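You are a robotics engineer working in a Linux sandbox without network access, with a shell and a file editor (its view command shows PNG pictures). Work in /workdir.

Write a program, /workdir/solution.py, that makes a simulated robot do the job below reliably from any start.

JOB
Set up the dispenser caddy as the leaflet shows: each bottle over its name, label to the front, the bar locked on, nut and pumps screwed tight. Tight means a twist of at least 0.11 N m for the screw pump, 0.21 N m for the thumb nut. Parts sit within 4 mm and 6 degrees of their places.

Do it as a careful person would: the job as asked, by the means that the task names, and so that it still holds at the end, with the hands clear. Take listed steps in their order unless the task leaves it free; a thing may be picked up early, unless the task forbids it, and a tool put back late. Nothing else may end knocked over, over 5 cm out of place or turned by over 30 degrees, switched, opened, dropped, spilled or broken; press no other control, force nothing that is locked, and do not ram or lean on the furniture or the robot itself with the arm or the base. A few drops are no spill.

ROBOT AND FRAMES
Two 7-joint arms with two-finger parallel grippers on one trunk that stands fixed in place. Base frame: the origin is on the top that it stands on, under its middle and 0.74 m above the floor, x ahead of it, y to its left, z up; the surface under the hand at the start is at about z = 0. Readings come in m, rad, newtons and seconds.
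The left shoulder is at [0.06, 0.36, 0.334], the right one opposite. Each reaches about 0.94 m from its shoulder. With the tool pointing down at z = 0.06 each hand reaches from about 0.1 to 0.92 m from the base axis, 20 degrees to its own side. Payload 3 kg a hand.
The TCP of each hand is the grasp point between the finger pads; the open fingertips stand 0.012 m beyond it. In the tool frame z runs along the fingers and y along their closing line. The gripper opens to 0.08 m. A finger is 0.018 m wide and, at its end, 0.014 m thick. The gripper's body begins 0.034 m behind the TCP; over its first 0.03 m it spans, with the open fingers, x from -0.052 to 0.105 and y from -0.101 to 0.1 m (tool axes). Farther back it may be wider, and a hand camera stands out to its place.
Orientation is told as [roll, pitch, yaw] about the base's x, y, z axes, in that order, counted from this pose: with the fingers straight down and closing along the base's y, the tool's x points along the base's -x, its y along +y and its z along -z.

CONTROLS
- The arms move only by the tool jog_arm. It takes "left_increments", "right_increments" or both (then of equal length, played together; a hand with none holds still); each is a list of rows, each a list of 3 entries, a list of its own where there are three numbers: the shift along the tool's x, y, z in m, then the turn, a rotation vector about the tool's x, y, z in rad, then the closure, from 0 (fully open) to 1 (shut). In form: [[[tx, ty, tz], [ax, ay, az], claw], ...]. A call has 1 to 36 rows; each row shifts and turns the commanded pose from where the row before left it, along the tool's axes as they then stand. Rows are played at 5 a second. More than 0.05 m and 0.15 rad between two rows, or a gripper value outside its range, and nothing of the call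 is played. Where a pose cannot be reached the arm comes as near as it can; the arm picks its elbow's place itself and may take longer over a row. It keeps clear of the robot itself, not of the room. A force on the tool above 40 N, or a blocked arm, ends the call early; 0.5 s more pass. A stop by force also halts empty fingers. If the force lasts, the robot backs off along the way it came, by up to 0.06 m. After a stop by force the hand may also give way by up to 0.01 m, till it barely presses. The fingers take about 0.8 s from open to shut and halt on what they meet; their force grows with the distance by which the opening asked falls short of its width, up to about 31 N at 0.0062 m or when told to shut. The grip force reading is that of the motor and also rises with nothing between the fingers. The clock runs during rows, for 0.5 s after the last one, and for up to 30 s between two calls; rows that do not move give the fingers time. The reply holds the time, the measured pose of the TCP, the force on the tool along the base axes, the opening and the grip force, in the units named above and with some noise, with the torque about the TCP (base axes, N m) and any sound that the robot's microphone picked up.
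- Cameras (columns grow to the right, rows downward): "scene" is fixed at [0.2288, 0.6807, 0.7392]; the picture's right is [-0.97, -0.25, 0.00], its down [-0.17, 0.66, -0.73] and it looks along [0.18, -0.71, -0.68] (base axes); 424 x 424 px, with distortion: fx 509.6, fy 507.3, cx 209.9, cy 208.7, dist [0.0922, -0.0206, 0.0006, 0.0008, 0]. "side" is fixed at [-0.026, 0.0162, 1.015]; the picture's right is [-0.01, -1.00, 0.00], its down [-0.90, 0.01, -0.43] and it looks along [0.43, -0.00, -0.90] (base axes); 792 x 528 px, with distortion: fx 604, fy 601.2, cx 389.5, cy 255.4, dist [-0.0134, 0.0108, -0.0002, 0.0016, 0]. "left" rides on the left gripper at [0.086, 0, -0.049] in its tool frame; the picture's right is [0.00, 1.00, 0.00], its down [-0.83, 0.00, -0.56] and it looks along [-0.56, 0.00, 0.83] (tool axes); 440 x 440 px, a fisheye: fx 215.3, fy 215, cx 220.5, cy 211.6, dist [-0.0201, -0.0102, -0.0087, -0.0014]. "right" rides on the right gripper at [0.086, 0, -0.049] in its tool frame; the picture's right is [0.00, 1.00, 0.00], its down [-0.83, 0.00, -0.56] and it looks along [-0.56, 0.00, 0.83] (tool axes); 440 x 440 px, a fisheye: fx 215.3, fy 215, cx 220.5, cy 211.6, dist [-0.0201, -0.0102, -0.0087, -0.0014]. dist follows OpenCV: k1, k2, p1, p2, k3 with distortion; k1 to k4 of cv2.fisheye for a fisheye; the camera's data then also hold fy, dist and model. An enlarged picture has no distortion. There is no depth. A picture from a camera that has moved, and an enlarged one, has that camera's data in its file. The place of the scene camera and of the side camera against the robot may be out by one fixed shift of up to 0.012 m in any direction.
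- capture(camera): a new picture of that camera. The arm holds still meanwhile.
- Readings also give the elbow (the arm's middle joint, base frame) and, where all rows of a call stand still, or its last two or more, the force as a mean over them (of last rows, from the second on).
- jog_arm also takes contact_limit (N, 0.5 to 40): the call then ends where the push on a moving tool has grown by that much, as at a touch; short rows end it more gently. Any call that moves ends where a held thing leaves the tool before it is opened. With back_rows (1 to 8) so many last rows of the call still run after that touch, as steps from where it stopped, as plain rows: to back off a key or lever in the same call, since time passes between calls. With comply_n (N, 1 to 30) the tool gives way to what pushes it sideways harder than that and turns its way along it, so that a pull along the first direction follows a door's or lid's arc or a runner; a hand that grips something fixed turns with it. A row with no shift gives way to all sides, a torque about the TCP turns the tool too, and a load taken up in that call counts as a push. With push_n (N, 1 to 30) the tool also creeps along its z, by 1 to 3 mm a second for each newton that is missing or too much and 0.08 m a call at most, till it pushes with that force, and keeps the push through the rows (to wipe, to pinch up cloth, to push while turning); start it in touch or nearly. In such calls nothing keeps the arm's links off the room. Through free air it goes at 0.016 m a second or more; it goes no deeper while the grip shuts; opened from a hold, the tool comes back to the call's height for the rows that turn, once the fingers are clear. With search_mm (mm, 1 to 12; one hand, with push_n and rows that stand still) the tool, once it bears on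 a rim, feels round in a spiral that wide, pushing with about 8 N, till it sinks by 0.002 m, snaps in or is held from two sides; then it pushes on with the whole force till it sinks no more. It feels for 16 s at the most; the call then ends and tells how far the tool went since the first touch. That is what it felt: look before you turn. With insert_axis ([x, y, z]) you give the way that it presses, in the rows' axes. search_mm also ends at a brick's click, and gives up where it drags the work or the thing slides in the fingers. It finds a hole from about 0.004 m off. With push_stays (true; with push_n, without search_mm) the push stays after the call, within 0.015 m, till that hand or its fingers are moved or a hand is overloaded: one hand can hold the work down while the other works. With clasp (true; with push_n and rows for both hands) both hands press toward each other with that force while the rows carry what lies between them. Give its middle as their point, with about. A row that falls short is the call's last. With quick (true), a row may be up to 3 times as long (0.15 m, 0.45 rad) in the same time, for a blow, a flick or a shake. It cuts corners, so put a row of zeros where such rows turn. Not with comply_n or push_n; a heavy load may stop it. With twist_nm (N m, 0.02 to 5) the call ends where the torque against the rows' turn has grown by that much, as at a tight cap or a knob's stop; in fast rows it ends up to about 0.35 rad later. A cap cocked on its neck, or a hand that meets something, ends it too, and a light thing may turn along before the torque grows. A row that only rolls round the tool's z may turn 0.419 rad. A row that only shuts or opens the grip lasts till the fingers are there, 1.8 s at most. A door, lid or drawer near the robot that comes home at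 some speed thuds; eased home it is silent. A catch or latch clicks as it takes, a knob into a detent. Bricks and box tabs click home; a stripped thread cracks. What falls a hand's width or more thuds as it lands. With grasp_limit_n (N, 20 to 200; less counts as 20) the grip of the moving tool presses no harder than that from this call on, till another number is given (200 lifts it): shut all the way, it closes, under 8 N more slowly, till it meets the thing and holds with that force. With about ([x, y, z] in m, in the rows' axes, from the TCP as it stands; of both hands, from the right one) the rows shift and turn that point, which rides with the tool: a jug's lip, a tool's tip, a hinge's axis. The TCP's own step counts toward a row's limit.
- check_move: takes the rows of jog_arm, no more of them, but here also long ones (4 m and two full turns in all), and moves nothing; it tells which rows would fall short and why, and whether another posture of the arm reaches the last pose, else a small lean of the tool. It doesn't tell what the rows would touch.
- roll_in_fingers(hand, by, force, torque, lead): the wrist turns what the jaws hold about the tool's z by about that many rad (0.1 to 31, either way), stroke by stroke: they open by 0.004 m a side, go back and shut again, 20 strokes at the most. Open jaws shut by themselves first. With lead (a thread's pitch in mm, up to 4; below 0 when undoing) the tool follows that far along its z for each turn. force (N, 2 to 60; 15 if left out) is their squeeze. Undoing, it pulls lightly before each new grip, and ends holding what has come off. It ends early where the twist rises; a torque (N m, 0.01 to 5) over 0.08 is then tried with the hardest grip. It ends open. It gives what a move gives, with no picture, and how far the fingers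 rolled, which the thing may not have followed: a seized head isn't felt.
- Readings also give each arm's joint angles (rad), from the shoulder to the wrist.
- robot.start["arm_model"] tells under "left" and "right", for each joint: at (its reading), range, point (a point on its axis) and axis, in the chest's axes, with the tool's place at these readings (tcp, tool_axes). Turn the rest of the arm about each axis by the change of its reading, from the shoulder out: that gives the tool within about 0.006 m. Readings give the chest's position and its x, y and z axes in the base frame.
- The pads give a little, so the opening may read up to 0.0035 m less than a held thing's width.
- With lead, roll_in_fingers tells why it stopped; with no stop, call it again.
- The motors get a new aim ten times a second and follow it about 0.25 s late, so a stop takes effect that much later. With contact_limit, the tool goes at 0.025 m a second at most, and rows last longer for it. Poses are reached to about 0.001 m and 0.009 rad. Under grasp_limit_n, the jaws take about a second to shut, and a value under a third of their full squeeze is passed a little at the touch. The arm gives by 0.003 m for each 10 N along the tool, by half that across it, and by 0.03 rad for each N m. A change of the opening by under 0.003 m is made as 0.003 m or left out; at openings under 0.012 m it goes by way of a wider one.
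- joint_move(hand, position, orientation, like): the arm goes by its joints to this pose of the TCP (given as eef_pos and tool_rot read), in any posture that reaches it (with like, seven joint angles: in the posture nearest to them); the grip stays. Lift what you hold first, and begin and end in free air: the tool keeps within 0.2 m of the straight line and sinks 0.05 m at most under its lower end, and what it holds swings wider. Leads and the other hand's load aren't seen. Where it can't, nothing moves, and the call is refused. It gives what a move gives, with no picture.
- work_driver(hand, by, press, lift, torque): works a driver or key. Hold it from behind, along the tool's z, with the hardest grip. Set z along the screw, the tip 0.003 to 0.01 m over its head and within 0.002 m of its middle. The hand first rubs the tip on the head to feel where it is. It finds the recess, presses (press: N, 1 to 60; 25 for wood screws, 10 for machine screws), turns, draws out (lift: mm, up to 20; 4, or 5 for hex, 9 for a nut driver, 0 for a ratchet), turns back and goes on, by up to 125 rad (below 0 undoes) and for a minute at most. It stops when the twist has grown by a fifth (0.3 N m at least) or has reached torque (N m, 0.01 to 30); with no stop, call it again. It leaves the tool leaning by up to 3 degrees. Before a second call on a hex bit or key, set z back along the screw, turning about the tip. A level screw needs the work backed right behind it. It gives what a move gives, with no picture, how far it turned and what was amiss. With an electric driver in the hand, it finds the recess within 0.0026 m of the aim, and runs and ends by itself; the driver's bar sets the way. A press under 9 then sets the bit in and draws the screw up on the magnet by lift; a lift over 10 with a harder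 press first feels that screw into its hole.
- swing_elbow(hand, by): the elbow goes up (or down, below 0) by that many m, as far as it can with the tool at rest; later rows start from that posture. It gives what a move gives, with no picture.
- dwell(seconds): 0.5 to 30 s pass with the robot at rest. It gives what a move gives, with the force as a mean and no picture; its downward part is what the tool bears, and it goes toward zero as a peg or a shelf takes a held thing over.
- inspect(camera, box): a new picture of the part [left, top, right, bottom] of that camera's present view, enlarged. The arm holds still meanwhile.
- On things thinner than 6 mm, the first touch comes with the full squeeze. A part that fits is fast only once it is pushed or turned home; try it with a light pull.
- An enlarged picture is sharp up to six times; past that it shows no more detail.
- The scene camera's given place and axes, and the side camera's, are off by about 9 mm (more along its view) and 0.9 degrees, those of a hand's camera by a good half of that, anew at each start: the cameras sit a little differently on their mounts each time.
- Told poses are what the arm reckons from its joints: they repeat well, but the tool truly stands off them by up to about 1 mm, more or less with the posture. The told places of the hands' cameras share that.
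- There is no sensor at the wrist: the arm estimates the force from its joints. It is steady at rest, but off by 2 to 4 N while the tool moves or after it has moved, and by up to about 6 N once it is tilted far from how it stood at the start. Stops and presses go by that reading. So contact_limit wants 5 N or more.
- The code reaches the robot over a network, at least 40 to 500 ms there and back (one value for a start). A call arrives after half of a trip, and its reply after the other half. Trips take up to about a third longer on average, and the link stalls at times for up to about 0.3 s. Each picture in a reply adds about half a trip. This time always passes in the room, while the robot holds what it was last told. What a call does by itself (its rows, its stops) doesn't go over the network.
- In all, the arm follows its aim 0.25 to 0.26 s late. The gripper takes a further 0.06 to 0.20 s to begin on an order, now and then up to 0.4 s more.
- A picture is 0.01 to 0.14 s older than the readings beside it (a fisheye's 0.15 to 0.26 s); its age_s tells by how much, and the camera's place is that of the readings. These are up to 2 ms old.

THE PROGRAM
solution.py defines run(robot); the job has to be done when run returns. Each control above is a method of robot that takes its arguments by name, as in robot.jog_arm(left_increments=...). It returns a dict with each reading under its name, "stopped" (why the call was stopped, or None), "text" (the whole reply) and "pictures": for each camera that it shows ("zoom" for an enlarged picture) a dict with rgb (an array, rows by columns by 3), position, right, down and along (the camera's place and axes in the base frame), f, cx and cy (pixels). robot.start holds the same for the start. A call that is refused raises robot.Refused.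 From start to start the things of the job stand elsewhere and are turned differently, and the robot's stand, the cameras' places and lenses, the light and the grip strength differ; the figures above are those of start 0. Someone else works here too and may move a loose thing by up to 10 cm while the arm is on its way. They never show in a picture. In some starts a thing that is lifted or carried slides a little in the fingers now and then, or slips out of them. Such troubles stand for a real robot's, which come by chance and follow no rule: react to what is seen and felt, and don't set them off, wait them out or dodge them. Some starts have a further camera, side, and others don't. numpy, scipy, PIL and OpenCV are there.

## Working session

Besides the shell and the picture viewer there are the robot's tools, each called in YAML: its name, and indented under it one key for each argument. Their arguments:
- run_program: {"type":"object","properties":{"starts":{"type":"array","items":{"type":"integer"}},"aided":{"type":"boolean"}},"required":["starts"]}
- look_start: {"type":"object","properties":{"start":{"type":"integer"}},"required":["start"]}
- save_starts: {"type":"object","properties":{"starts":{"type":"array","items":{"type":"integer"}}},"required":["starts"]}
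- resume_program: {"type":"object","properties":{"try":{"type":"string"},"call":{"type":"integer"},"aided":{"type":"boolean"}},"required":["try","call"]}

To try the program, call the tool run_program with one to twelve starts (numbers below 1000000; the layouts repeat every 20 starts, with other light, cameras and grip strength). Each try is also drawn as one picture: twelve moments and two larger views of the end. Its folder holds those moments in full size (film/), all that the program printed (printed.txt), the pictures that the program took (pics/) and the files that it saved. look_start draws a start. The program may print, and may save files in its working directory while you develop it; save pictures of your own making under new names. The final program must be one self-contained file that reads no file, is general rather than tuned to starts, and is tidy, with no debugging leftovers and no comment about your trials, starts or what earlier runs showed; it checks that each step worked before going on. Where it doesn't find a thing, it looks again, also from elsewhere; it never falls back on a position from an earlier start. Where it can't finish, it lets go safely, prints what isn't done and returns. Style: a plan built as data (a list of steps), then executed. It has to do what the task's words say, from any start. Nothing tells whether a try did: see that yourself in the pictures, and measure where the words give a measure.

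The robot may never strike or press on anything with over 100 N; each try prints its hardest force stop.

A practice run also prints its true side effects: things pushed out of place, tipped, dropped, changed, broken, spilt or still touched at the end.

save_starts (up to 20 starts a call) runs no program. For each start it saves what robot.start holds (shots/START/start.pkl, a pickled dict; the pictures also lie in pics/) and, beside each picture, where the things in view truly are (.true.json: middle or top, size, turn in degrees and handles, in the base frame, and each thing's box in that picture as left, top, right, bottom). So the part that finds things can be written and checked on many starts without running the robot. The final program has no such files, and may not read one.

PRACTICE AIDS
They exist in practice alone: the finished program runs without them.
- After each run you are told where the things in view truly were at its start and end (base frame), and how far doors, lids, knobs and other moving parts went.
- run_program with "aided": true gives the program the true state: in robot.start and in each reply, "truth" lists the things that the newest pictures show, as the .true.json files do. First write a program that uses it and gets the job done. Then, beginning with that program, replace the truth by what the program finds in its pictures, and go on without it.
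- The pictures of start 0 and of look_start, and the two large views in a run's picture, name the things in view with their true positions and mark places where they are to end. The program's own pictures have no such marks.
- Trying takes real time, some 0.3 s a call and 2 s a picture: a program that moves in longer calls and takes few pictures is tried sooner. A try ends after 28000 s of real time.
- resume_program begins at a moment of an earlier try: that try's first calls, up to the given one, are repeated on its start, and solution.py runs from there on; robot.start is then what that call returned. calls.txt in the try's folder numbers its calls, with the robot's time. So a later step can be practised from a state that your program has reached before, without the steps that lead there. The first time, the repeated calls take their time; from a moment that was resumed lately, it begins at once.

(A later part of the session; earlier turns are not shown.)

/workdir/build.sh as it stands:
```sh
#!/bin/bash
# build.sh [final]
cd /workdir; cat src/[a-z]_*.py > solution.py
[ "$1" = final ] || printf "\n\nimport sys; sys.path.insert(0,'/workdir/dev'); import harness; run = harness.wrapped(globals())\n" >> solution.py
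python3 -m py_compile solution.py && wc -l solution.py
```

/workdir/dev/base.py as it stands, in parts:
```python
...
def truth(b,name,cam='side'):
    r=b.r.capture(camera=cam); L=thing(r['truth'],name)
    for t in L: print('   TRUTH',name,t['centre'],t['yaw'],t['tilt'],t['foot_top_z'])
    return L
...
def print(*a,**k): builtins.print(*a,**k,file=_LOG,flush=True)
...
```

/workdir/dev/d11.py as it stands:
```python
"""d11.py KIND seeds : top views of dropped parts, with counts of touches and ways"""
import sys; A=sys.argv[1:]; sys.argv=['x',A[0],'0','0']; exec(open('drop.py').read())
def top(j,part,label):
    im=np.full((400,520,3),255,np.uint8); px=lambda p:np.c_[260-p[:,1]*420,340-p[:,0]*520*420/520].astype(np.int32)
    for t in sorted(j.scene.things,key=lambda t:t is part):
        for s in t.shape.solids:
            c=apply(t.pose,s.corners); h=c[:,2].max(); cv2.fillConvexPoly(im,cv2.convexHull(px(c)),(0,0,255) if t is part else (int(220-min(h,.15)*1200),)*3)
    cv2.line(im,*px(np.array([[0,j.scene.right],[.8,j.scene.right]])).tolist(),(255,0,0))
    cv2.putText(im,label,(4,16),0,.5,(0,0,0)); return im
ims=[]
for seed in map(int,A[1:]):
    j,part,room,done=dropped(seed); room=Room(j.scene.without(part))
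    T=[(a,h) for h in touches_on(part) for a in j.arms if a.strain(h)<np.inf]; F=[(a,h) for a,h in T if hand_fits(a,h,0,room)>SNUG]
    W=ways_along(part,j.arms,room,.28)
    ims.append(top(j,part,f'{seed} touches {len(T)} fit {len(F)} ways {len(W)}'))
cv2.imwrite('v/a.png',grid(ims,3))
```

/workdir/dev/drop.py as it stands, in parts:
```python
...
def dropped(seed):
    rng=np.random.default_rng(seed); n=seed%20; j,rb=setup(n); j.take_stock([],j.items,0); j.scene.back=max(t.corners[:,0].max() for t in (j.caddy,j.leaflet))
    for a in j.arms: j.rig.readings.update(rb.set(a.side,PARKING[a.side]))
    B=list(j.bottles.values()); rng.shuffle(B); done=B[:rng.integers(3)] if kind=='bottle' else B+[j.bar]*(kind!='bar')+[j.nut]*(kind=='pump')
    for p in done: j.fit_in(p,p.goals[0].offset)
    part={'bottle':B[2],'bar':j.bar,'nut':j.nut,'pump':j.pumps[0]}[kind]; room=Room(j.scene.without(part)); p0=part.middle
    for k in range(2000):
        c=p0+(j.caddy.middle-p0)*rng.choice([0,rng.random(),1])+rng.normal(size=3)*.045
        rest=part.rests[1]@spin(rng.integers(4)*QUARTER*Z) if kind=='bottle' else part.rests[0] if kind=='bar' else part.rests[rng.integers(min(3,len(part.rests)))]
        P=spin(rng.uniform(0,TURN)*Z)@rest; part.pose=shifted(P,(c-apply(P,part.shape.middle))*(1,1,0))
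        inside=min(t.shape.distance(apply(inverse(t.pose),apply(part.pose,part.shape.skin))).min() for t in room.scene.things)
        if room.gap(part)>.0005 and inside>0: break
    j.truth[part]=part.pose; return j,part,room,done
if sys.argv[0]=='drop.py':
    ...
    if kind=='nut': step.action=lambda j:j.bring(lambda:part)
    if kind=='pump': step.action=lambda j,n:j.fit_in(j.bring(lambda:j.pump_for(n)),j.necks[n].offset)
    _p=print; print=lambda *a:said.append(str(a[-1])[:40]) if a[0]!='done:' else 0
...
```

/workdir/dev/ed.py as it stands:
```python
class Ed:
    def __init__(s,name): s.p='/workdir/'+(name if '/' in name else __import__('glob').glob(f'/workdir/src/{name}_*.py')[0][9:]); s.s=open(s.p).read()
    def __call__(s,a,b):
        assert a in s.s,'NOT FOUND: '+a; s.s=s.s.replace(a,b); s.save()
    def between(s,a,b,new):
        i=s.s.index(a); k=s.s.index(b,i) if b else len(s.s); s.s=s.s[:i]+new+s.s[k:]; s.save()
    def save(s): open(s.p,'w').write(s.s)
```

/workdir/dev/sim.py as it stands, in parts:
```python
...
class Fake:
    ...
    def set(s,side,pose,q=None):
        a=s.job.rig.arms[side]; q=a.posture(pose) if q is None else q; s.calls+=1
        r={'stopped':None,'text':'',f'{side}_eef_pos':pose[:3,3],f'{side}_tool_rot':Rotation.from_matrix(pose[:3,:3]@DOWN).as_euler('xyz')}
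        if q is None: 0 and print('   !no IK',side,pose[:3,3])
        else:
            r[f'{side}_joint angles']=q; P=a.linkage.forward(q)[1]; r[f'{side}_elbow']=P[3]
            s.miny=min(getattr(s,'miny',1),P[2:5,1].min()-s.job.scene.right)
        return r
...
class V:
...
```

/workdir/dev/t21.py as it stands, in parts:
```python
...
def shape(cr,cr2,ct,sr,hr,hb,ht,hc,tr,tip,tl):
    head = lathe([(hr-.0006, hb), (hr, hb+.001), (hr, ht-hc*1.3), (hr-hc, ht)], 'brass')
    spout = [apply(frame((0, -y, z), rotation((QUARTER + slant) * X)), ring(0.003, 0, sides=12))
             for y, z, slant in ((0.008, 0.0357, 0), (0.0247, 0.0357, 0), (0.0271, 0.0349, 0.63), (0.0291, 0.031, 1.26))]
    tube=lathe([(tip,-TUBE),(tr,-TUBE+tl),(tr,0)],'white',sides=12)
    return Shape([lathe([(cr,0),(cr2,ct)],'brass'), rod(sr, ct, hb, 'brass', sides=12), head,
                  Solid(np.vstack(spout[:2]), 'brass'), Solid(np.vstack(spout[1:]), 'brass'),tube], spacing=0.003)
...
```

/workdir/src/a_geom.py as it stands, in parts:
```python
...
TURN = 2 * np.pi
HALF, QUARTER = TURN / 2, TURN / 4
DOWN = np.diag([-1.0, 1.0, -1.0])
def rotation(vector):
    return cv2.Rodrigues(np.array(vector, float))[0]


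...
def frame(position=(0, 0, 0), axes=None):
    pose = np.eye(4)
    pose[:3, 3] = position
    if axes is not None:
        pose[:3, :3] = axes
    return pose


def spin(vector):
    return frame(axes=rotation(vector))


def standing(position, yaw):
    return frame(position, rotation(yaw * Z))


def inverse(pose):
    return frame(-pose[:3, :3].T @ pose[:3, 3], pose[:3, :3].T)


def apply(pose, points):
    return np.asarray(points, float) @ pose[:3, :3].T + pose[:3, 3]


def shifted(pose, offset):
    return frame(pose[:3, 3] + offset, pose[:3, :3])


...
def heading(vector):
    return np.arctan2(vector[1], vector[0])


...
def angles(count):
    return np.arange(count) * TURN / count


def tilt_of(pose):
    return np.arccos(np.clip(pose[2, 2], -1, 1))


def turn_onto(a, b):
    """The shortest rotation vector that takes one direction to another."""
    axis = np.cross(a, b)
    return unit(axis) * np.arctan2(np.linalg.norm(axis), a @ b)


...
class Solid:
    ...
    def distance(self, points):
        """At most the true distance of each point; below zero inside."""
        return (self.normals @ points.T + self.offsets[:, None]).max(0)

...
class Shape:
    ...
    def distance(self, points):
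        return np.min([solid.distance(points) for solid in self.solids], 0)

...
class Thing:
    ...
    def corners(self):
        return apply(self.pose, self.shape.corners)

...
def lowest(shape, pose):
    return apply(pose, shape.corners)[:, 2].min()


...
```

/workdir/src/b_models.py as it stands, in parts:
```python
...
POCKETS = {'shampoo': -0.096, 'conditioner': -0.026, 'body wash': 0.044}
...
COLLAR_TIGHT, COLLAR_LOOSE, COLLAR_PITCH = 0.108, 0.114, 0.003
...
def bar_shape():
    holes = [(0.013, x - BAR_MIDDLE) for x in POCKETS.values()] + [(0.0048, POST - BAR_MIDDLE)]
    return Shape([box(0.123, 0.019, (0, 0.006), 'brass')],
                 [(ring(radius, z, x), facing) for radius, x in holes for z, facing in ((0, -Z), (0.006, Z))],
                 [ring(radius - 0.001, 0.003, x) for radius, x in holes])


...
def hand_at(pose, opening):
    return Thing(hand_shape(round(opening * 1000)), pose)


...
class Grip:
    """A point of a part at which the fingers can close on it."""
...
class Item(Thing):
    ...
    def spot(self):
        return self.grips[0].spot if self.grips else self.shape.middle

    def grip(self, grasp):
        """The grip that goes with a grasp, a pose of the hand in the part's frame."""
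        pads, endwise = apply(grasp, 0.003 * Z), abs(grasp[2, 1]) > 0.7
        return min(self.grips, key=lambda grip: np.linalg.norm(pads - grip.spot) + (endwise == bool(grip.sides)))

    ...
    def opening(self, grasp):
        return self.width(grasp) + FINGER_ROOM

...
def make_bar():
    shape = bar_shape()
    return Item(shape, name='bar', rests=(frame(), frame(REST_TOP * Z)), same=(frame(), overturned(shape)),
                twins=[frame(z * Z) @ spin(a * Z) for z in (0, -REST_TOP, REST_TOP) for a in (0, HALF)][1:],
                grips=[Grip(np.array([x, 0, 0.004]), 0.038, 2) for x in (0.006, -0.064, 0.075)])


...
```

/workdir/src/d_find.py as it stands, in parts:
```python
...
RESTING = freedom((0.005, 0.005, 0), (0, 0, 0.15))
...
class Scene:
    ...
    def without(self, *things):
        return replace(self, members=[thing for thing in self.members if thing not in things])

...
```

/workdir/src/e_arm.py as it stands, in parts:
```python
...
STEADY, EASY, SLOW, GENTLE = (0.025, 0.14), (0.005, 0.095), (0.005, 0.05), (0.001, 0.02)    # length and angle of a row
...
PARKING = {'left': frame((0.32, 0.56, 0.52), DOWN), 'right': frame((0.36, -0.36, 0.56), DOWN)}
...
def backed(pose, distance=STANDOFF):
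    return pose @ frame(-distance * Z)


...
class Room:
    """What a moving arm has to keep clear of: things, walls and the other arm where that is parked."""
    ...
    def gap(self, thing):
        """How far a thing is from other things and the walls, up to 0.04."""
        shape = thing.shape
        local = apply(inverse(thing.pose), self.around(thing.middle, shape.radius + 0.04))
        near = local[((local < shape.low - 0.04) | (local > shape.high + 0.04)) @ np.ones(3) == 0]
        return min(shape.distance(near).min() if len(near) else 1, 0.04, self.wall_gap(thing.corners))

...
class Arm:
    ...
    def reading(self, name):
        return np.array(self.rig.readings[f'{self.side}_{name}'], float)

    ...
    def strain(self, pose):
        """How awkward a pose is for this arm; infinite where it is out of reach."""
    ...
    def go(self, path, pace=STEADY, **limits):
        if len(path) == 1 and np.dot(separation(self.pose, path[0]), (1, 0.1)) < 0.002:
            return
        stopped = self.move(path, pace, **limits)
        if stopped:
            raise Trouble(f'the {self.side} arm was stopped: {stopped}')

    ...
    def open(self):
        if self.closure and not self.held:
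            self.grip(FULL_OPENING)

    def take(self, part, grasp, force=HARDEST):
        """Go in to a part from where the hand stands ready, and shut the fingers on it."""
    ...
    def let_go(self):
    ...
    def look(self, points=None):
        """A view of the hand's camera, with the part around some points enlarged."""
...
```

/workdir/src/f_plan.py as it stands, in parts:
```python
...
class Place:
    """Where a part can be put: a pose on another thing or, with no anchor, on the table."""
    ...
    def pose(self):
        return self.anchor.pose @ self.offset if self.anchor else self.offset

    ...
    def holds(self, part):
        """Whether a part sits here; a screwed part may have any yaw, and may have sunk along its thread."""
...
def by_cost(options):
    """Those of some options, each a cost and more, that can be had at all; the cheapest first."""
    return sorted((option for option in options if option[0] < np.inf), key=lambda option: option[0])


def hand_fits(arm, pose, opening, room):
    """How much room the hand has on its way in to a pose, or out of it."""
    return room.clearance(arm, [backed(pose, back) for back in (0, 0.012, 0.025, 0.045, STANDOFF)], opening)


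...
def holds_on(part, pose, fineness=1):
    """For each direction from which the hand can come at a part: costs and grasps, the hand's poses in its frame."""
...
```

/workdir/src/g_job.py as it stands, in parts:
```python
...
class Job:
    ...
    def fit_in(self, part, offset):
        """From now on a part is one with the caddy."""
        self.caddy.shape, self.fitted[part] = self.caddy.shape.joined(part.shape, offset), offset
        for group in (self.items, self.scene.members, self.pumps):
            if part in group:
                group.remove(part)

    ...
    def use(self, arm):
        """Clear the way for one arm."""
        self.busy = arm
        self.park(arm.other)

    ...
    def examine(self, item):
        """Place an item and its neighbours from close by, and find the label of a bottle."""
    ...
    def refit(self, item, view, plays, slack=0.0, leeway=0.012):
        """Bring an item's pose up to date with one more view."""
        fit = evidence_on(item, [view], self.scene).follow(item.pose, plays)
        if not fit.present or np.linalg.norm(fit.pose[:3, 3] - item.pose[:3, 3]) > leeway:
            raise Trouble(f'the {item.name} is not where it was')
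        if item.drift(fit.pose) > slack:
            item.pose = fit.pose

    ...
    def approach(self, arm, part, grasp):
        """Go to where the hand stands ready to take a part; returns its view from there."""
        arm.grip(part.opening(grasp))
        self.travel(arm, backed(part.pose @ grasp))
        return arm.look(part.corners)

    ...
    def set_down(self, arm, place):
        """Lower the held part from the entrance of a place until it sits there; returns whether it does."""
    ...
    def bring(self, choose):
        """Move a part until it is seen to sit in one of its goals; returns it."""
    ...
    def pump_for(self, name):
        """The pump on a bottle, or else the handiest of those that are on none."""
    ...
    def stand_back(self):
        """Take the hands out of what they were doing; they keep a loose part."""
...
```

View /workdir/dev/v/a.png

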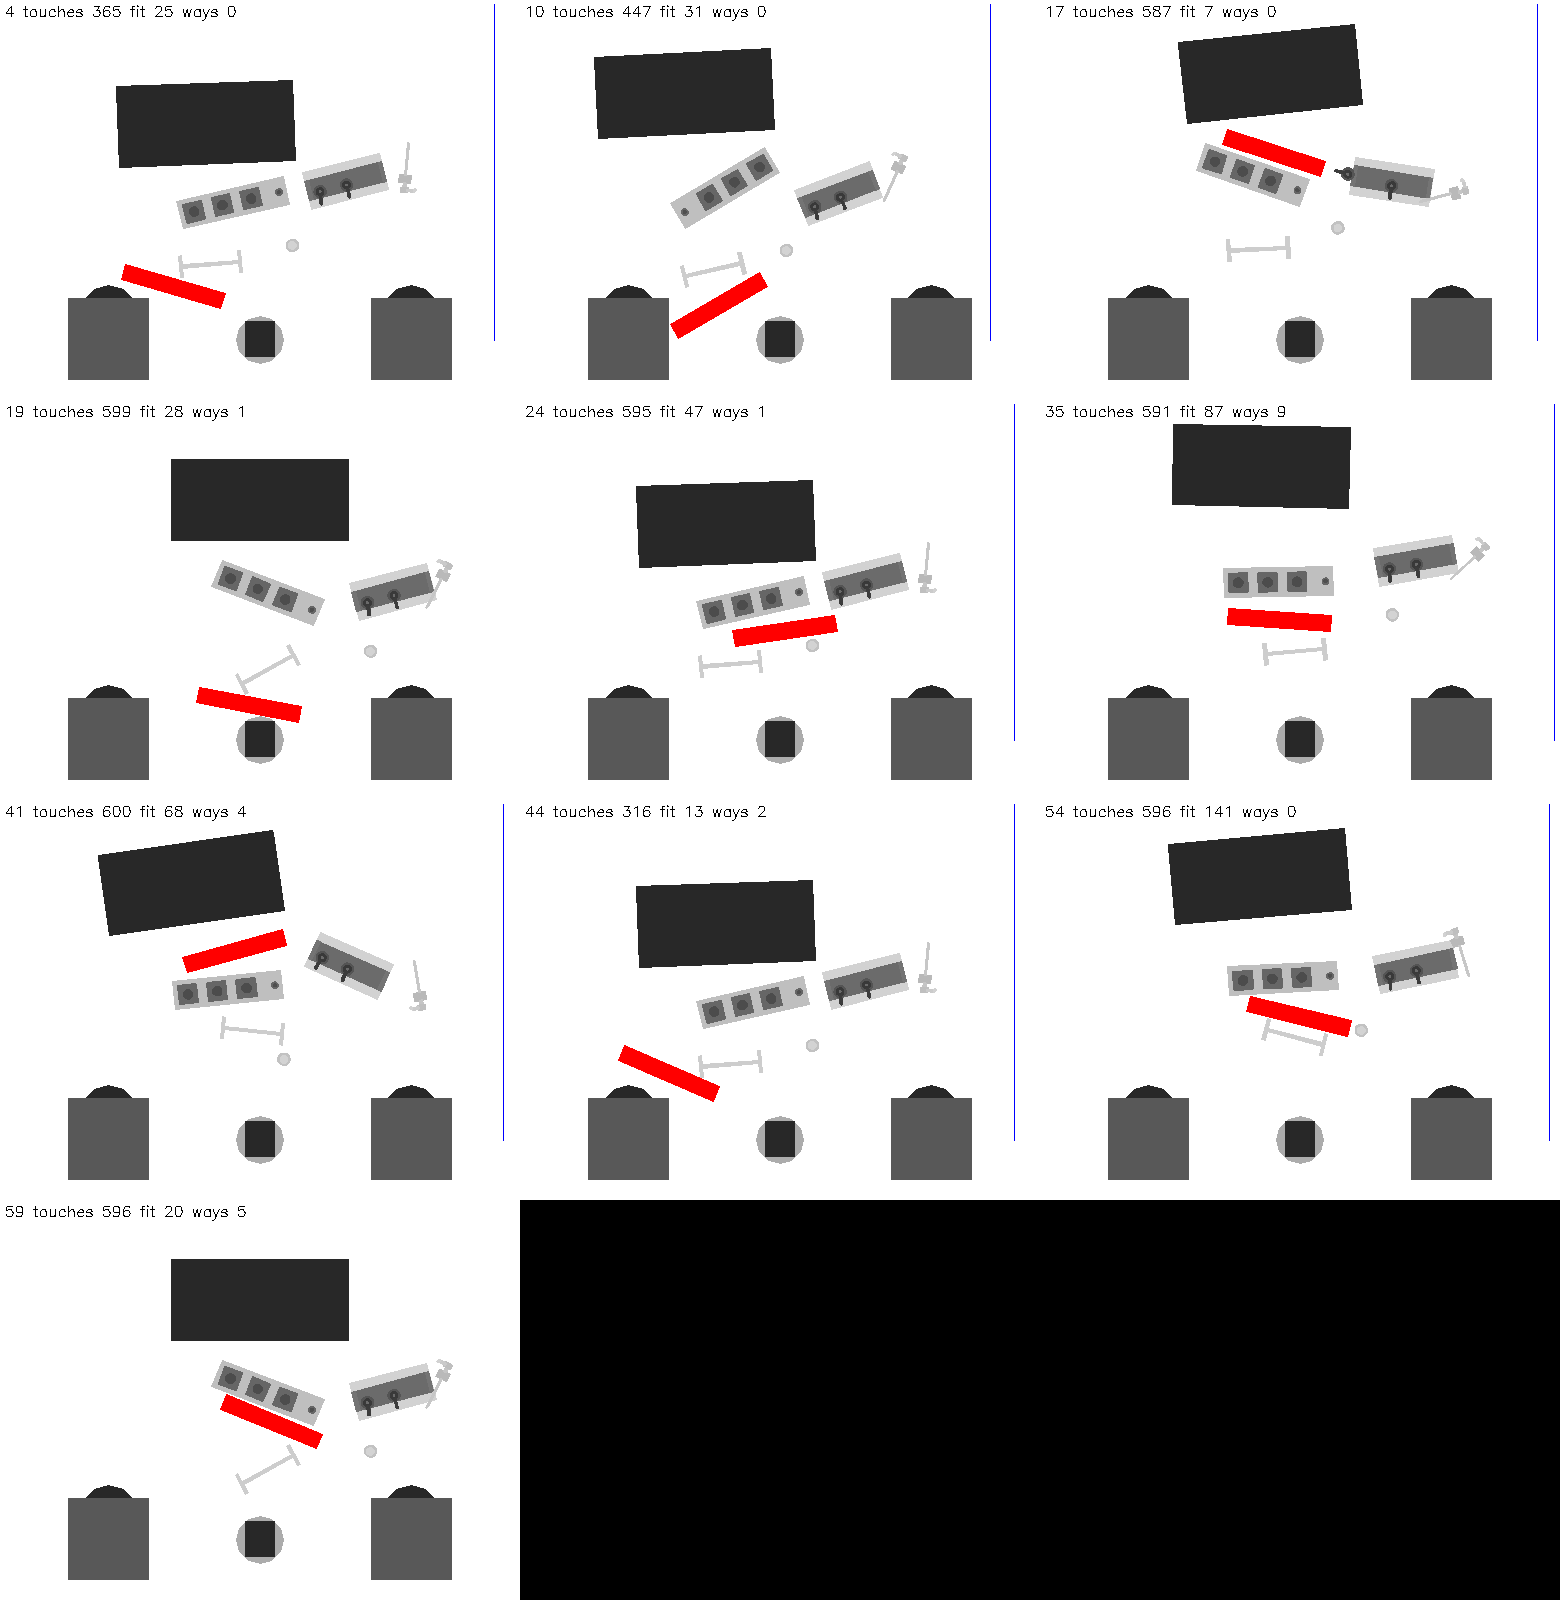

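```bash
cd /workdir/dev && python3 - <<'E'
s=open('drop.py').read()
a=s.index("    for k in range(2000):"); b=s.index("    j.truth[part]=part.pose")
s=s[:a]+'''    seen=[]; P0=part.pose; old=Arm.follow_load
    def fl(a):
        old(a)
        if a.held is part and lowest(part.shape,part.pose)>.02: seen.append(part.pose)
    Arm.follow_load=fl; Arm.look=lambda a,p=None:([fl(a) for _ in range(3)],V(a))[1]
    if kind=='pump':
        nm=list(POCKETS); rng.shuffle(nm); k=rng.integers(3); up=[p for p in j.pumps if tilt_of(p.pose)<.1]
        for p,name in list(zip(up,nm))[:k]: j.fit_in(p,standing((POCKETS[name],0,COLLAR_TIGHT),0))
        j.left=[n for n in nm if not any(p.name=='pump' and abs(o[0,3]-POCKETS[n])<.01 for p,o in j.fitted.items())]; part=j.pump_for(j.left[0]); room=Room(j.scene.without(part))
    j.bring(lambda:part); Arm.follow_load=old; Arm.look=lambda a,p=None:V(a); j.log=[]; part.tries=[]
    for a in j.arms: j.rig.readings.update(rb.set(a.side,PARKING[a.side]))
    Q=seen[rng.integers(len(seen))]
    for k in range(4000):
        c=apply(Q,part.shape.middle)+rng.normal(size=3)*({'bar':.008,'nut':.04}.get(kind,.03)+k*.0002)
        rest=part.rests[1]@spin(rng.integers(4)*QUARTER*Z) if kind=='bottle' else part.rests[0] if kind=='bar' else part.rests[rng.integers(min(3,len(part.rests)))]
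        P=spin((heading(Q[:3,0])+rng.normal()*(.1+k*.002) if kind=='bar' else rng.uniform(0,TURN))*Z)@rest; part.pose=shifted(P,(c-apply(P,part.shape.middle))*(1,1,0))
        inside=min(t.shape.distance(apply(inverse(t.pose),apply(part.pose,part.shape.skin))).min() for t in room.scene.things)
        if room.gap(part)>.0005 and inside>0: break
'''+s[b:]
s=s.replace("    if kind=='pump': step.action","    if kind=='pump': step.names=[(n,) for n in j.left]; step.action")
open('drop.py','w').write(s)
E
cat > drops.sh <<'E'
# drops.sh KIND count [first]
export OMP_NUM_THREADS=1; cd /workdir/dev; F=${3:-0}; (timeout 570 python3 drop.py $1 $F $2 > /tmp/d1.txt 2>&1 & timeout 570 python3 drop.py $1 $((F+$2)) $2 > /tmp/d2.txt 2>&1; wait); cat /tmp/d1.txt /tmp/d2.txt > /tmp/d_$1.txt; echo "$(grep -c ' OK \| ok ' /tmp/d_$1.txt) of $(wc -l < /tmp/d_$1.txt) ok, $(grep -c DRAW /tmp/d_$1.txt) with draws"; grep -v ' OK ' /tmp/d_$1.txt | cut -c1-200
E
chmod +x drops.sh; ./drops.sh bar 30
```

```text
30 of 60 ok, 20 with draws
0 FAIL {'there is no way to take the bar and put '} [0.5  0.08 0.  ] z[0. 0. 1.] gap 1 10s FINE FINE
3 FAIL {'there is no way to take the bar and put '} [0.47 0.13 0.  ] z[0. 0. 1.] gap 7 9s FINE FINE
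4 FAIL {'there is no way to take the bar and put '} [0.27 0.02 0.  ] z[0. 0. 1.] gap 12 9s FINE FINE
7 FAIL {'there is no way to take the bar and put '} [ 0.27 -0.07  0.  ] z[0. 0. 1.] gap 13 11s FINE FINE
8 FAIL {'there is no way to take the bar and put '} [ 0.44 -0.02  0.  ] z[0. 0. 1.] gap 12 10s FINE FINE
11 FAIL {'there is no way to take the bar and put '} [0.29 0.08 0.  ] z[0. 0. 1.] gap 1 24s FINE FINE
13 FAIL {'there is no clear way for the left arm'} [ 0.45 -0.09  0.  ] z[0. 0. 1.] gap 8 7s FINE DRAW24(2s)
16 FAIL {'there is no way to take the bar and put '} [0.46 0.02 0.  ] z[0. 0. 1.] gap 17 9s FINE FINE
17 FAIL {'there is no way to take the bar and put '} [0.44 0.08 0.  ] z[0. 0. 1.] gap 6 9s FINE FINE
19 FAIL {'there is no way to take the bar and put '} [ 0.41 -0.05  0.  ] z[0. 0. 1.] gap 7 8s FINE FINE
20 FAIL {'there is no way to take the bar and put '} [0.5  0.09 0.  ] z[0. 0. 1.] gap 1 8s FINE FINE
21 FAIL {'there is no way to take the bar and put '} [0.43 0.09 0.  ] z[0. 0. 1.] gap 6 10s FINE FINE
22 FAIL {'there is no way to take the bar and put '} [0.51 0.05 0.  ] z[0. 0. 1.] gap 5 8s FINE FINE
23 FAIL {'there is no way to take the bar and put '} [0.47 0.14 0.  ] z[0. 0. 1.] gap 5 7s FINE FINE
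24 FAIL {'there is no way to take the bar and put '} [0.26 0.04 0.  ] z[0. 0. 1.] gap 14 7s FINE FINE
25 FAIL {'there is no way to take the bar and put '} [0.34 0.13 0.  ] z[0. 0. 1.] gap 10 13s FINE FINE
26 FAIL {'there is no way to take the bar and put '} [ 0.31 -0.01  0.  ] z[0. 0. 1.] gap 7 7s FINE FINE
28 FAIL {'there is no way to take the bar and put '} [ 0.43 -0.04  0.  ] z[0. 0. 1.] gap 2 7s FINE FINE
29 FAIL {'there is no way to take the bar and put '} [ 0.42 -0.06  0.  ] z[0. 0. 1.] gap 1 6s FINE FINE
30 FAIL {'there is no way to take the bar and put '} [0.3  0.11 0.  ] z[0. 0. 1.] gap 6 12s FINE FINE
32 FAIL {'there is no way to take the bar and put '} [0.47 0.01 0.  ] z[0. 0. 1.] gap 3 9s FINE FINE
37 FAIL {'there is no way to take the bar and put '} [0.45 0.06 0.  ] z[0. 0. 1.] gap 4 8s FINE FINE
39 FAIL {'there is no way to take the bar and put '} [ 0.41 -0.05  0.  ] z[0. 0. 1.] gap 6 9s FINE FINE
42 FAIL {'there is no way to take the bar and put '} [0.51 0.08 0.  ] z[0. 0. 1.] gap 6 9s FINE FINE
45 FAIL {'there is no way to take the bar and put '} [0.47 0.09 0.  ] z[0. 0. 1.] gap 2 11s FINE FINE
48 FAIL {'there is no way to take the bar and put '} [ 0.44 -0.03  0.  ] z[0. 0. 1.] gap 12 11s FINE FINE
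50 FAIL {'there is no way to take the bar and put '} [0.31 0.09 0.  ] z[0. 0. 1.] gap 6 11s FINE FINE
51 FAIL {'there is no way to take the bar and put '} [ 0.42 -0.03  0.  ] z[0. 0. 1.] gap 1 8s FINE FINE
54 FAIL {'there is no way to take the bar and put '} [0.32 0.03 0.  ] z[0. 0. 1.] gap 7 22s FINE FINE
59 FAIL {'there is no way to take the bar and put '} [ 0.42 -0.08  0.  ] z[0. 0. 1.] gap 10 6s FINE FINE
```

```bash
cd /workdir/dev && ./drops.sh nut 25 | cut -c1-150
```

```text
20 of 29 ok, 4 with draws
4 FAIL {'there is no way to take the nut and put '} [ 0.44 -0.12  0.01] z[-0.  0. -1.] gap 24 62s FINE FINE
7 FAIL {'there is no way to take the nut and put '} [ 0.34 -0.2   0.01] z[0. 0. 1.] gap 1 75s FINE FINE
8 FAIL {'there is no way to take the nut and put '} [ 0.3  -0.05  0.01] z[0.63 0.77 0.  ] gap 12 59s FINE FINE
11 FAIL {'there is no way to take the nut and put '} [ 0.34 -0.1   0.01] z[-0. -0. -1.] gap 4 95s FINE FINE
13 FAIL {'there is no way to take the nut and put '} [ 0.42 -0.09  0.01] z[0. 0. 1.] gap 14 91s FINE FINE
26 FAIL {'there is no way to take the nut and put '} [ 0.46 -0.04  0.01] z[0. 0. 1.] gap 16 61s FINE FINE
27 FAIL {'there is no way to take the nut and put '} [ 0.3  -0.25  0.01] z[0. 0. 1.] gap 2 65s FINE FINE
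32 FAIL {'there is no way to take the nut and put '} [0.52 0.17 0.01] z[0.91 0.41 0.  ] gap 3 54s FINE FINE
38 FAIL {'there is no way to take the nut and put '} [ 0.4  -0.14  0.01] z[0. 0. 1.] gap 5 93s FINE FINE
```

```bash
cd /workdir/dev && ./drops.sh pump 20 | cut -c1-170
```

```text
22 of 26 ok, 0 with draws
0 FAIL {'there is no way to take the pump and put'} [ 0.39 -0.26  0.01] z[-0.78 -0.62  0.  ] gap 4 108s pump:r30>pump60 pump:r0>cadd0 FINE FINE FINE
6 FAIL {'there is no clear way for the left arm'} [ 0.29 -0.04  0.01] z[ 0.68 -0.74  0.  ] gap 10 26s pump:r30>TABLE30 pump:l45>pump45 pump:r15>cadd15
8 FAIL {'there is no way to take the pump and put'} [0.46 0.04 0.01] z[ 0.4  -0.92  0.  ] gap 2 71s pump:r0>cadd0 pump:r45>pump45 pump:r0>cadd0 FINE FINE
20 FAIL {'there is no way to take the pump and put'} [ 0.36 -0.29  0.01] z[ 0.63 -0.78  0.  ] gap 1 78s pump:r45(17s)/TUBE>TABLE47 pump:r30>TABLE30 pump:r30>pump60 pump:r
```

```bash
cd /workdir/dev && ./drops.sh bottle 20 | cut -c1-170
```

```text
40 of 40 ok, 1 with draws
```

```bash
cd /workdir/dev; sed -i 's/im=np.full((400,520,3),255,np.uint8); px=lambda p:.*/im=np.full((330,400,3),255,np.uint8); px=lambda p:np.c_[200-(p[:,1]-part.middle[1])*650,165-(p[:,0]-part.middle[0])*650].astype(np.int32)/; s/grid(ims,3)/grid(ims,4)/' d11.py && (OMP_NUM_THREADS=1 python3 d11.py nut 4 7 8 11 13 26 27 32 38 && cp v/a.png v/b.png; OMP_NUM_THREADS=1 python3 d11.py pump 0 8 20; python3 -c "
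import cv2,numpy as np
a,b=cv2.imread('v/a.png'),cv2.imread('v/b.png'); b[660:,400:]=a[:,:1200]; cv2.imwrite('v/a.png',b)")
```

```text
(no output)
```

View /workdir/dev/v/a.png

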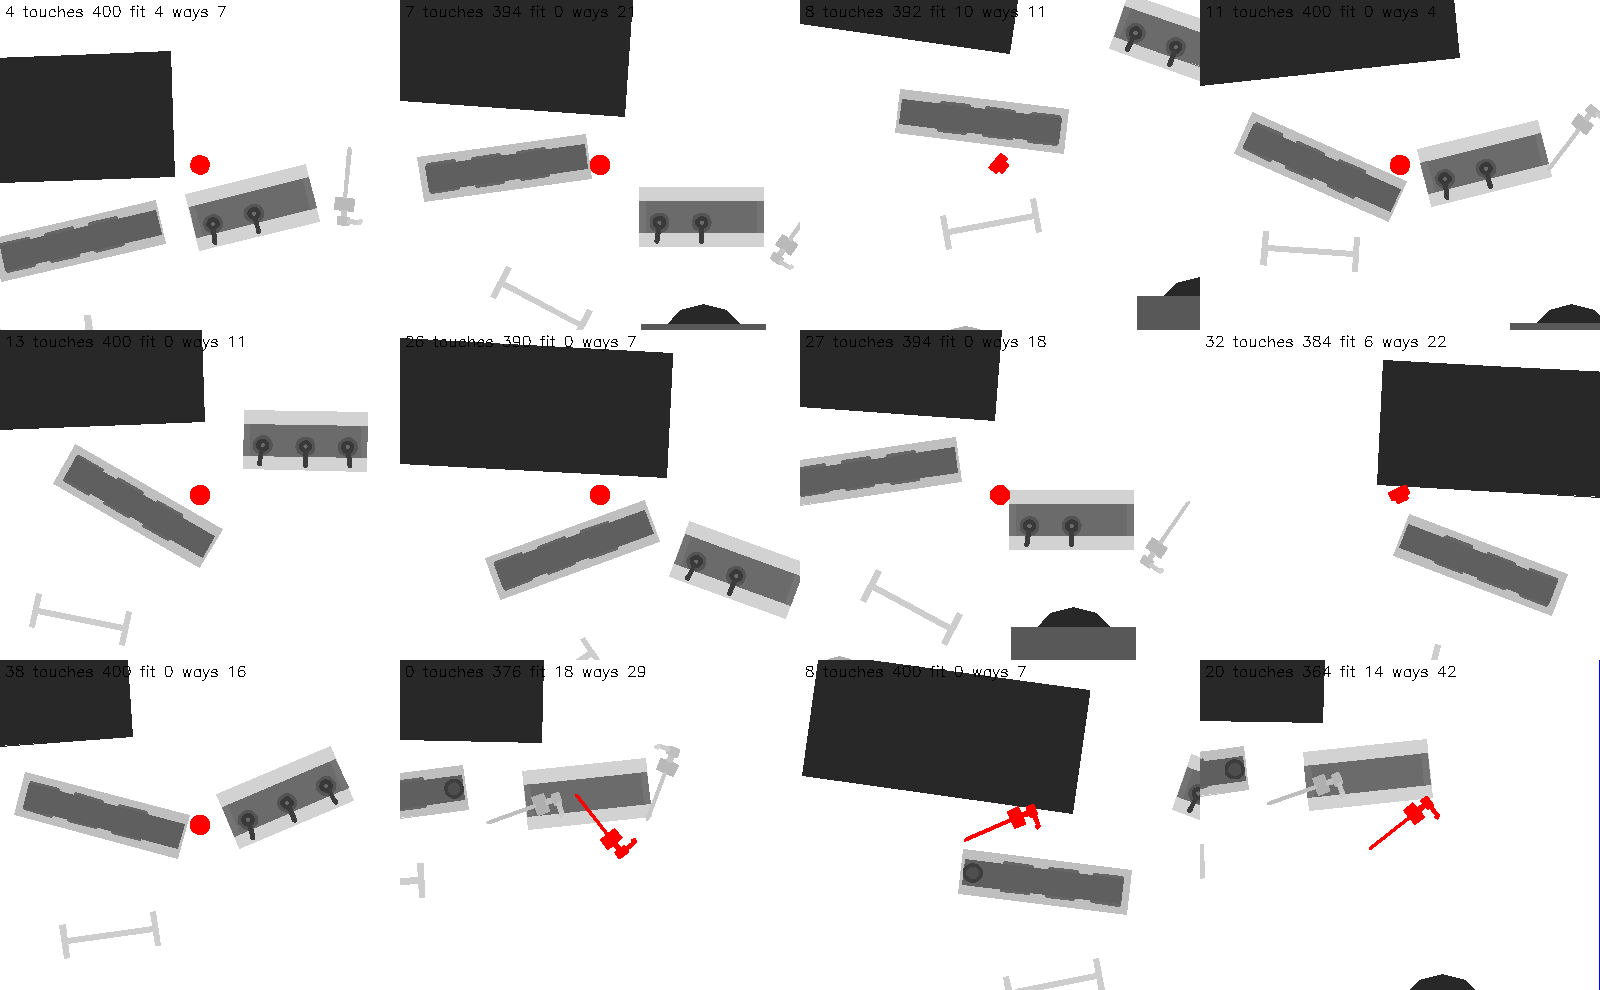

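```bash
cd /workdir/runs && grep -l "has slipped" 0[2-4]*/log.txt | while read f; do echo "== $f"; grep -n "has slipped" $f | cut -d: -f1 | while read n; do awk -v n=$n 'NR<=n && /PICK/{p=$0} NR==n{print substr(p,1,60); print substr($0,1,80)} NR>n && /locate/ && !d{if(index($0,"v4")){print substr($0,1,150); d=1}}' $f; done; done; for r in 67 70 77; do echo; python3 - $r <<'E'
import sys,json,glob
r='047_start'+sys.argv[1]
print(r,[l.strip() for l in open(r+'/calls.txt') if 'stop' in l.lower()][:5])
E
done
```

```text
== 030_start17/log.txt
[ 759  1022 1141] PICK nut right spot[ 0.   0.  14.5] z[ 0. 
[ 929  1351 1441] ## trouble: the nut has slipped
[ 952  1383 1477]  locate caddy v4 s0.4 m0.64 o0.76 sc189 [456.3  58.6   0. ] y-157 t0.0 err[-2.7 -0.4  1. ] dy0 T0
[ 759  1022 1141] PICK nut right spot[ 0.   0.  14.5] z[ 0. 
[1002  1480 1581] ## trouble: the nut has slipped
[1025  1515 1605]  locate nut v4 s0.1 m0.91 o0.78 sc2 [324.3  80.9 102.4] y-180 t0.0 err[-2.7  0.9 -2.1] dy103 T0
== 030_start19/log.txt
[ 440   721  811] PICK nut left spot[ 0.6 -0.3 16.9] z[-0.22
[ 702  1253 1283] ## trouble: the nut has slipped
[ 725  1289 1307]  locate nut v4 s0.1 m0.93 o0.67 sc2 [ 305.9 -119.2  104.2] y-145 t0.0 err[-2.1  0.8 -0.3] dy74 T0
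[ 440   721  811] PICK nut left spot[ 0.6 -0.3 16.9] z[-0.22
[ 758  1358 1366] ## trouble: the nut has slipped
[ 779  1390 1386]  locate nut v4 s0.1 m0.94 o0.75 sc2 [ 308.9 -111.2  103.8] y-140 t0.0 err[-2.1  0.8 -0.7] dy83 T0
[ 440   721  811] PICK nut left spot[ 0.6 -0.3 16.9] z[-0.22
[ 881  1584 1554] ## trouble: the nut has slipped
== 030_start4/log.txt
[ 647  1068 1125] PICK shampoo bottle right spot[ 0.   2.5 9
[ 660  1090 1137] ## trouble: the shampoo bottle has slipped
[ 683  1125 1159]  locate shampoo bottle v4 s0.8 m0.88 o0.71 sc55 [303.6 156.5   8. ] y-79 t0.0 err[-1.4 -0.5 -0. ] dy179 T0
== 031_start0/log.txt
[ 341   530  575] PICK nut left spot[ 0.3  0.6 16.9] z[-0.13
[ 354   554  587] ## trouble: the nut has slipped
[ 376   587  612]  locate nut v4 s0.6 m0.72 o0.75 sc11 [187.4 -93.5  21. ] y-11 t180.0 err[-1.6 -0.5 -0.5] dy88 T180
[ 434   694  696] PICK nut left spot[ 0.   0.  14.5] z[-1.  
[ 453   726  719] ## trouble: the nut has slipped
[ 475   759  744]  locate nut v4 s0.6 m0.69 o0.75 sc7 [544.6 426.2  21. ] y45 t180.0 err[-1.4  0.2 -0.5] dy16 T180
== 031_start14/log.txt
[ 105   165  248] PICK shampoo bottle left spot[ 0.  0. 85.]
[ 119   188  262] ## trouble: the shampoo bottle has slipped
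[ 138   213  281]  locate shampoo bottle v4 s0.7 m0.84 o0.77 sc70 [349.7 348.9  23. ] y-60 t90.0 err[-3.   1.3 -0. ] dy19 T90
[ 154   238  297] PICK conditioner bottle left spot[ 0.  0. 
[ 169   257  311] ## trouble: the conditioner bottle has slipped
[ 190   283  332]  locate conditioner bottle v4 s0.8 m0.85 o0.75 sc98 [341.6 234.2  23. ] y68 t90.0 err[-3.4  1.4 -0. ] dy-180 T90
[ 319   448  468] PICK shampoo bottle left spot[-6.7  0.  91
[ 336   474  486] ## trouble: the shampoo bottle has slipped
[ 357   500  506]  locate shampoo bottle v4 s0.7 m0.83 o0.72 sc75 [305.1 383.5  23. ] y-23 t90.0 err[-3.5  1.9 -0. ] dy-162 T90
== 036_start34/log.txt
[1140  1777 1770] PICK pump right spot[ 7.6  3.2 20.8] z[-0.
[1153  1808 1781] ## trouble: the pump has slipped
[1176  1842 1806]  locate pump v4 s0.1 m0.78 o0.71 sc0 [384.   65.4 107.9] y-79 t0.0 err[ 0.5 -0.3 -0.6] dy-1 T0

047_start67 []

047_start70 []

047_start77 []
```

```bash
cd /workdir && grep -n "PICK bar\|SET bar" runs/036_start3[26]/log.txt runs/044*/log.txt | cut -c1-150; ls runs/036_start36 | grep state | tr '\n' ' '; sed -n '120,150p' dev/harness.py; cat dev/exp_unstick.py | head -20
```

```text
runs/036_start32/log.txt:57:[ 287   472  600] PICK bar right spot[6. 0. 4.] z[ 0.  0. -1.] x[-1.  0.  0.] out [ 0.  0. 30.]
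runs/036_start32/log.txt:63:[ 315   523  640] SET bar True z -1.1 on caddy
runs/036_start36/log.txt:57:[ 276   451  592] PICK bar left spot[6. 0. 4.] z[-0.26  0.   -0.97] x[-0.97  0.    0.26] out [ 0.  0. 30.]
runs/036_start36/log.txt:61:[ 301   500  620] SET bar True z -0.5 on ('table', array([0.23, 0.11, 0.01]), np.float64(1.0))
runs/036_start36/log.txt:63:[ 323   534  646] PICK bar right spot[ 6.   0.  13.5] z[ 0.  0. -1.] x[ 1. -0.  0.] out [-0.  0. 30.]
runs/036_start36/log.txt:67:[ 350   580  679] SET bar True z -0.3 on ('table', array([ 0.52, -0.5 ,  0.  ]), np.float64(1.0))
runs/036_start36/log.txt:69:[ 369   601  698] PICK bar right spot[-64.    0.   13.5] z[ 0.  0. -1.] x[ 1. -0.  0.] out [-0. -0. 30.]
runs/036_start36/log.txt:73:[ 390   639  722] SET bar True z -0.4 on ('table', array([ 0.32, -0.5 ,  0.  ]), np.float64(1.0))
runs/036_start36/log.txt:75:[ 409   666  744] PICK bar right spot[-64.    0.   13.5] z[ 0.  0. -1.] x[-1.  0.  0.] out [-0. -0. 30.]
runs/036_start36/log.txt:81:[ 439   722  784] SET bar True z -0.2 on caddy
runs/044_start22/log.txt:64:[ 323   515  670] PICK bar right spot[6. 0. 4.] z[ 0.  0. -1.] x[ 1. -0.  0.] out [ 0.  0. 30.]
runs/044_start22/log.txt:69:[ 350   560  704] SET bar True z -1.1 on caddy
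runs/044_start23/log.txt:67:[ 333   506  636] PICK bar left spot[6.6 0.  6.4] z[-0.26  0.   -0.97] x[-0.97  0.    0.26] out [-1.  0. 30.]
runs/044_start23/log.txt:77:[ 376   576  703] SET bar True z -0.5 on caddy
runs/044_start29/log.txt:59:[ 285   413  574] PICK bar right spot[ 3.5  0.  13.2] z[ 0.26 -0.   -0.97] x[ 0.97 -0.    0.26] out [ 0.  0. 30.]
runs/044_start29/log.txt:64:[ 312   456  607] SET bar True z -0.8 on caddy
runs/044_start40/log.txt:57:[ 281   561  663] NO PICK bar
runs/044_start40/log.txt:58:[ 281   561  664] NO PICK bar
runs/044_start40/log.txt:86:[ 322   639  715] NO PICK bar
runs/044_start40/log.txt:87:[ 322   639  718] NO PICK bar
runs/044_start40/log.txt:107:[ 351   699  755] PICK bar left spot[6. 0. 4.] z[ 0.  0. -1.] x[-1.  0.  0.] out [ 0.  0. 30.]
runs/044_start40/log.txt:132:[ 378   758  800] SET bar True z -0.4 on caddy
runs/044_start45/log.txt:63:[ 290   450  606] PICK bar left spot[6.6 0.  6.4] z[-0.26  0.   -0.97] x[-0.97  0.    0.26] out [ 0.  0. 30.]
runs/044_start45/log.txt:69:[ 317   495  642] SET bar True z -0.5 on caddy
runs/044_start46/log.txt:67:[ 304   487  644] PICK bar left spot[6. 0. 4.] z[ 0.  0. -1.] x[-1.  0.  0.] out [ 0.  0. 30.]
runs/044_start46/log.txt:73:[ 332   535  681] SET bar True z -0.3 on caddy
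runs/044_start54/log.txt:57:[ 269   455  613] PICK bar left spot[6. 0. 4.] z[ 0.  0. -1.] x[-1.  0.  0.] out [ 0.  0. 30.]
runs/044_start54/log.txt:63:[ 296   502  649] SET bar True z -0.6 on caddy
runs/044_start55/log.txt:59:[ 278   423  578] PICK bar left spot[6. 0. 4.] z[ 0.  0. -1.] x[-1.  0.  0.] out [ 0.  0. 30.]
runs/044_start55/log.txt:65:[ 305   466  612] SET bar True z -0.6 on caddy
state_1033.pkl state_1046.pkl state_106.pkl state_1090.pkl state_1193.pkl state_1206.pkl state_1265.pkl state_1315.pkl state_1363.pkl state_1464.pkl state_151.pkl state_162.pkl state_208.pkl state_220.pkl state_263.pkl state_273.pkl state_317.pkl state_366.pkl state_406.pkl state_454.pkl state_465.pkl state_533.pkl state_875.pkl state_888.pkl state_932.pkl         P[4].names=[(n,) for n in names if not any(p.name=='pump' and abs(o[0,3]-g['POCKETS'][n])<.01 for p,o in j.fitted.items())]
        P[:]=[s for s in P if s.names][:S.get('steps',9)]
    J.__init__=new
def wrapped(g):
    run=g['run']
    def go(robot):
        resumed=robot.start['t']>1
        if resumed:
            folder,n,*steps=open('/workdir/dev/resume.txt').read().split(); folder='/workdir/runs/'+folder; start={}
            for i,(_,_,r) in zip(range(int(n)+1),records(folder+'/calls.pkl')): start.update({k:v for k,v in r.items() if k not in('pictures','refused')})
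            robot.start={**start,**robot.start}
        P=instrument(g,robot)
        if resumed: restore(g,dict(pickle.load(open(f'{folder}/state_{n}.pkl','rb')),steps=int(steps[0])+1 if steps else 9))
        try: run(P)
        except Exception: g['out'](traceback.format_exc()); builtins.print(traceback.format_exc()[-600:])
        g['out']('END')
    return go
import numpy as np
def run(robot):
    name=open('/workdir/dev/exp.txt').read().split()
    H='left'; C=[1-0.0404/0.08]
    def show(t,r): print(t,r[H+'_eef_pos'],r[H+'_tool_rot'],'F',r[H+'_contact_force'],'Tz',r[H+'_wrist_torque'][2],'w',r[H+'_gripper_width'],r[H+'_finger_force'],(r.get('stopped') or '')[:16])
    def mv(t,d=(0,0,0),a=(0,0,0),n=1,**k):
        r=robot.jog_arm(**{H+'_increments':[[[x/n for x in d],[x/n for x in a],C[0]]]*n},**k); show(t,r); return r
    def grip(w,f=200):
        C[0]=1-w/0.08; mv('grip',grasp_limit_n=f)
    show('start',robot.start)
    for w in name:
        k,*v=w.split(':'); v=[float(x) for x in v]
        if k=='shut': grip(0,v[0])
        if k=='open': grip(v[0])
        if k=='roll': mv(w,a=(0,0,v[0]),n=int(abs(v[0])/.05)+1)
        if k=='pitch': mv(w,a=(0,v[0],0),n=int(abs(v[0])/.05)+1)
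        if k=='mv': mv(w,d=v,n=int(np.linalg.norm(v)/.003)+1)
        if k=='up': mv(w,d=(0,0,-v[0]),n=int(v[0]/.005)+1,contact_limit=12)
        if k=='tilt': mv(w,a=(v[0],0,0),n=int(abs(v[0])/.05)+1)
        if k=='wait': r=robot.dwell(seconds=v[0]); print(w,r[H+'_eef_pos'],r[H+'_contact_force'],r[H+'_wrist_torque'])
```

```bash
cd /workdir/dev && cat > e1.py <<'E'
from ed import Ed
b,c,d,e,f,g=map(Ed,'bcdefg')
b("""    sides: int      # from how many ways round its z they can come; with none they pinch it from end to end

    @property
    def round(self):
        return self.sides > 4
""","""    sides: int      # from how many ways round its z they can come

    @property
    def round(self):
        return self.sides > 4


@dataclass
class Pinch(Grip):
    \"\"\"A grip for cramped places: the fingers close along one line of the part, and stay short of the spot.\"\"\"
    line: np.ndarray
    backs: tuple
""")
b("""    grips: tuple = ()           # the best first
""","""    grips: tuple = ()           # the best first
    pinch: Pinch = None
""")
b("""        pads, endwise = apply(grasp, 0.003 * Z), abs(grasp[2, 1]) > 0.7
        return min(self.grips, key=lambda grip: np.linalg.norm(pads - grip.spot) + (endwise == bool(grip.sides)))
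""","""        if self.pinch and abs(self.pinch.line @ grasp[:3, 1]) > 0.7:
            return self.pinch
        return min(self.grips, key=lambda grip: np.linalg.norm(apply(grasp, 0.003 * Z) - grip.spot))
""")
b("""def make_bar():
    shape = bar_shape()
""","""def make_bar():
    \"\"\"Where there is no room beside it, the fingertips go into two of its holes.\"\"\"
    shape = bar_shape()
""")
b("""                grips=[Grip(np.array([x, 0, 0.004]), 0.038, 2) for x in (0.006, -0.064, 0.075)])""",
"""                grips=[Grip(np.array([x, 0, 0.004]), 0.038, 2) for x in (0.006, -0.064, 0.075)],
                pinch=Pinch(np.array([0.006, 0, 0.0125]), 0.047, 2, X, (0, 0.0012, 0.0025, 0.0038, 0.005)))""")
b("""twins=[spin(a * Z) for a in angles(8)[1:]], grips=grips + [Grip(0.0205 * Z, 0.041, 0)])""",
"""twins=[spin(a * Z) for a in angles(8)[1:]], grips=grips,
                pinch=Pinch(0.0205 * Z, 0.041, 2, Z, (0.0163,)))""")
f("""        if not sides:
            holds += [[(3, backed(frame(offers[0][1], rotation(side * Z) @ rotation(end * X)), 0.0163))]
                      for side in level + angles(24) for end in (QUARTER, -QUARTER)]
""","")
f("""            holds.append([(cost, backed(frame(spot, axes), back)) for cost, spot, back in offers])
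""","""            holds.append([(cost, backed(frame(spot, axes), back)) for cost, spot, back in offers])
    if part.pinch:
        across = rotation(turn_onto(Y, part.pinch.line))
        for side, lean in itertools.product(angles(2), heading((up @ across)[[2, 0]]) + angles(24 * fineness)):
            grasp = frame(part.pinch.spot, across @ rotation(lean * Y) @ rotation(side * Z) @ DOWN)
            holds.append([(3, backed(grasp, back)) for back in part.pinch.backs])
""")
E
PYTHONPATH=. python3 e1.py; cd ..; ./build.sh; echo "036_start36 406 0" > dev/resume.txt; cat > dev/extra.py <<'E'
bar=j.bar
for lean,flip in ((0.8,0),(0.35,1),(0.55,0),(0.0,0)):
  try:
    j.examine(bar); out('bar',err(bar)); room=Room(j.scene); opts=[]
    for grp in holds_on(bar,bar.pose,3):
        if bar.grip(grp[0][1]) is bar.pinch:
            for _,gr in grp:
                H=bar.pose@gr
                if abs(HALF-tilt_of(H)-lean)<.05 and (lean==0 or (H[2,0]>0)!=bool(flip)) and hand_at(H,.05).corners[:,2].min()>.0004:
                    for a in j.arms: opts.append((a.strain(H),a,gr))
                    break
    _,arm,gr=by_cost(opts)[0]; j.use(arm); out('PINCH',lean,arm.side,gr[:3,3]*1e3,'fits',hand_fits(arm,bar.pose@gr,bar.opening(gr),room))
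    j.refit(bar,j.approach(arm,bar,gr),[0.3*RESTING,RESTING])
    try: arm.take(bar,gr)
    finally: out('opening',arm.opening,arm.reading('contact_force'),arm.reading('finger_force'))
    P0=arm.pose
    arm.go([shifted(P0,.04*Z)],SLOW,contact_limit=14); arm.go([shifted(P0,.12*Z),shifted(P0,.12*Z+.1*Y),shifted(P0,.12*Z+.05*X),shifted(P0,.05*Z)]); arm.look(bar.corners); out('held',arm.opening,err(bar),arm.reading('contact_force'))
    j.set_down(arm,Place(standing(bar.pose[:3,3]*(1,1,0),heading(bar.pose[:3,0])))); arm.let_go()
  except Trouble as t:
    out('TROUBLE',t); j.stand_back()
E
```

```text
2269 solution.py
```

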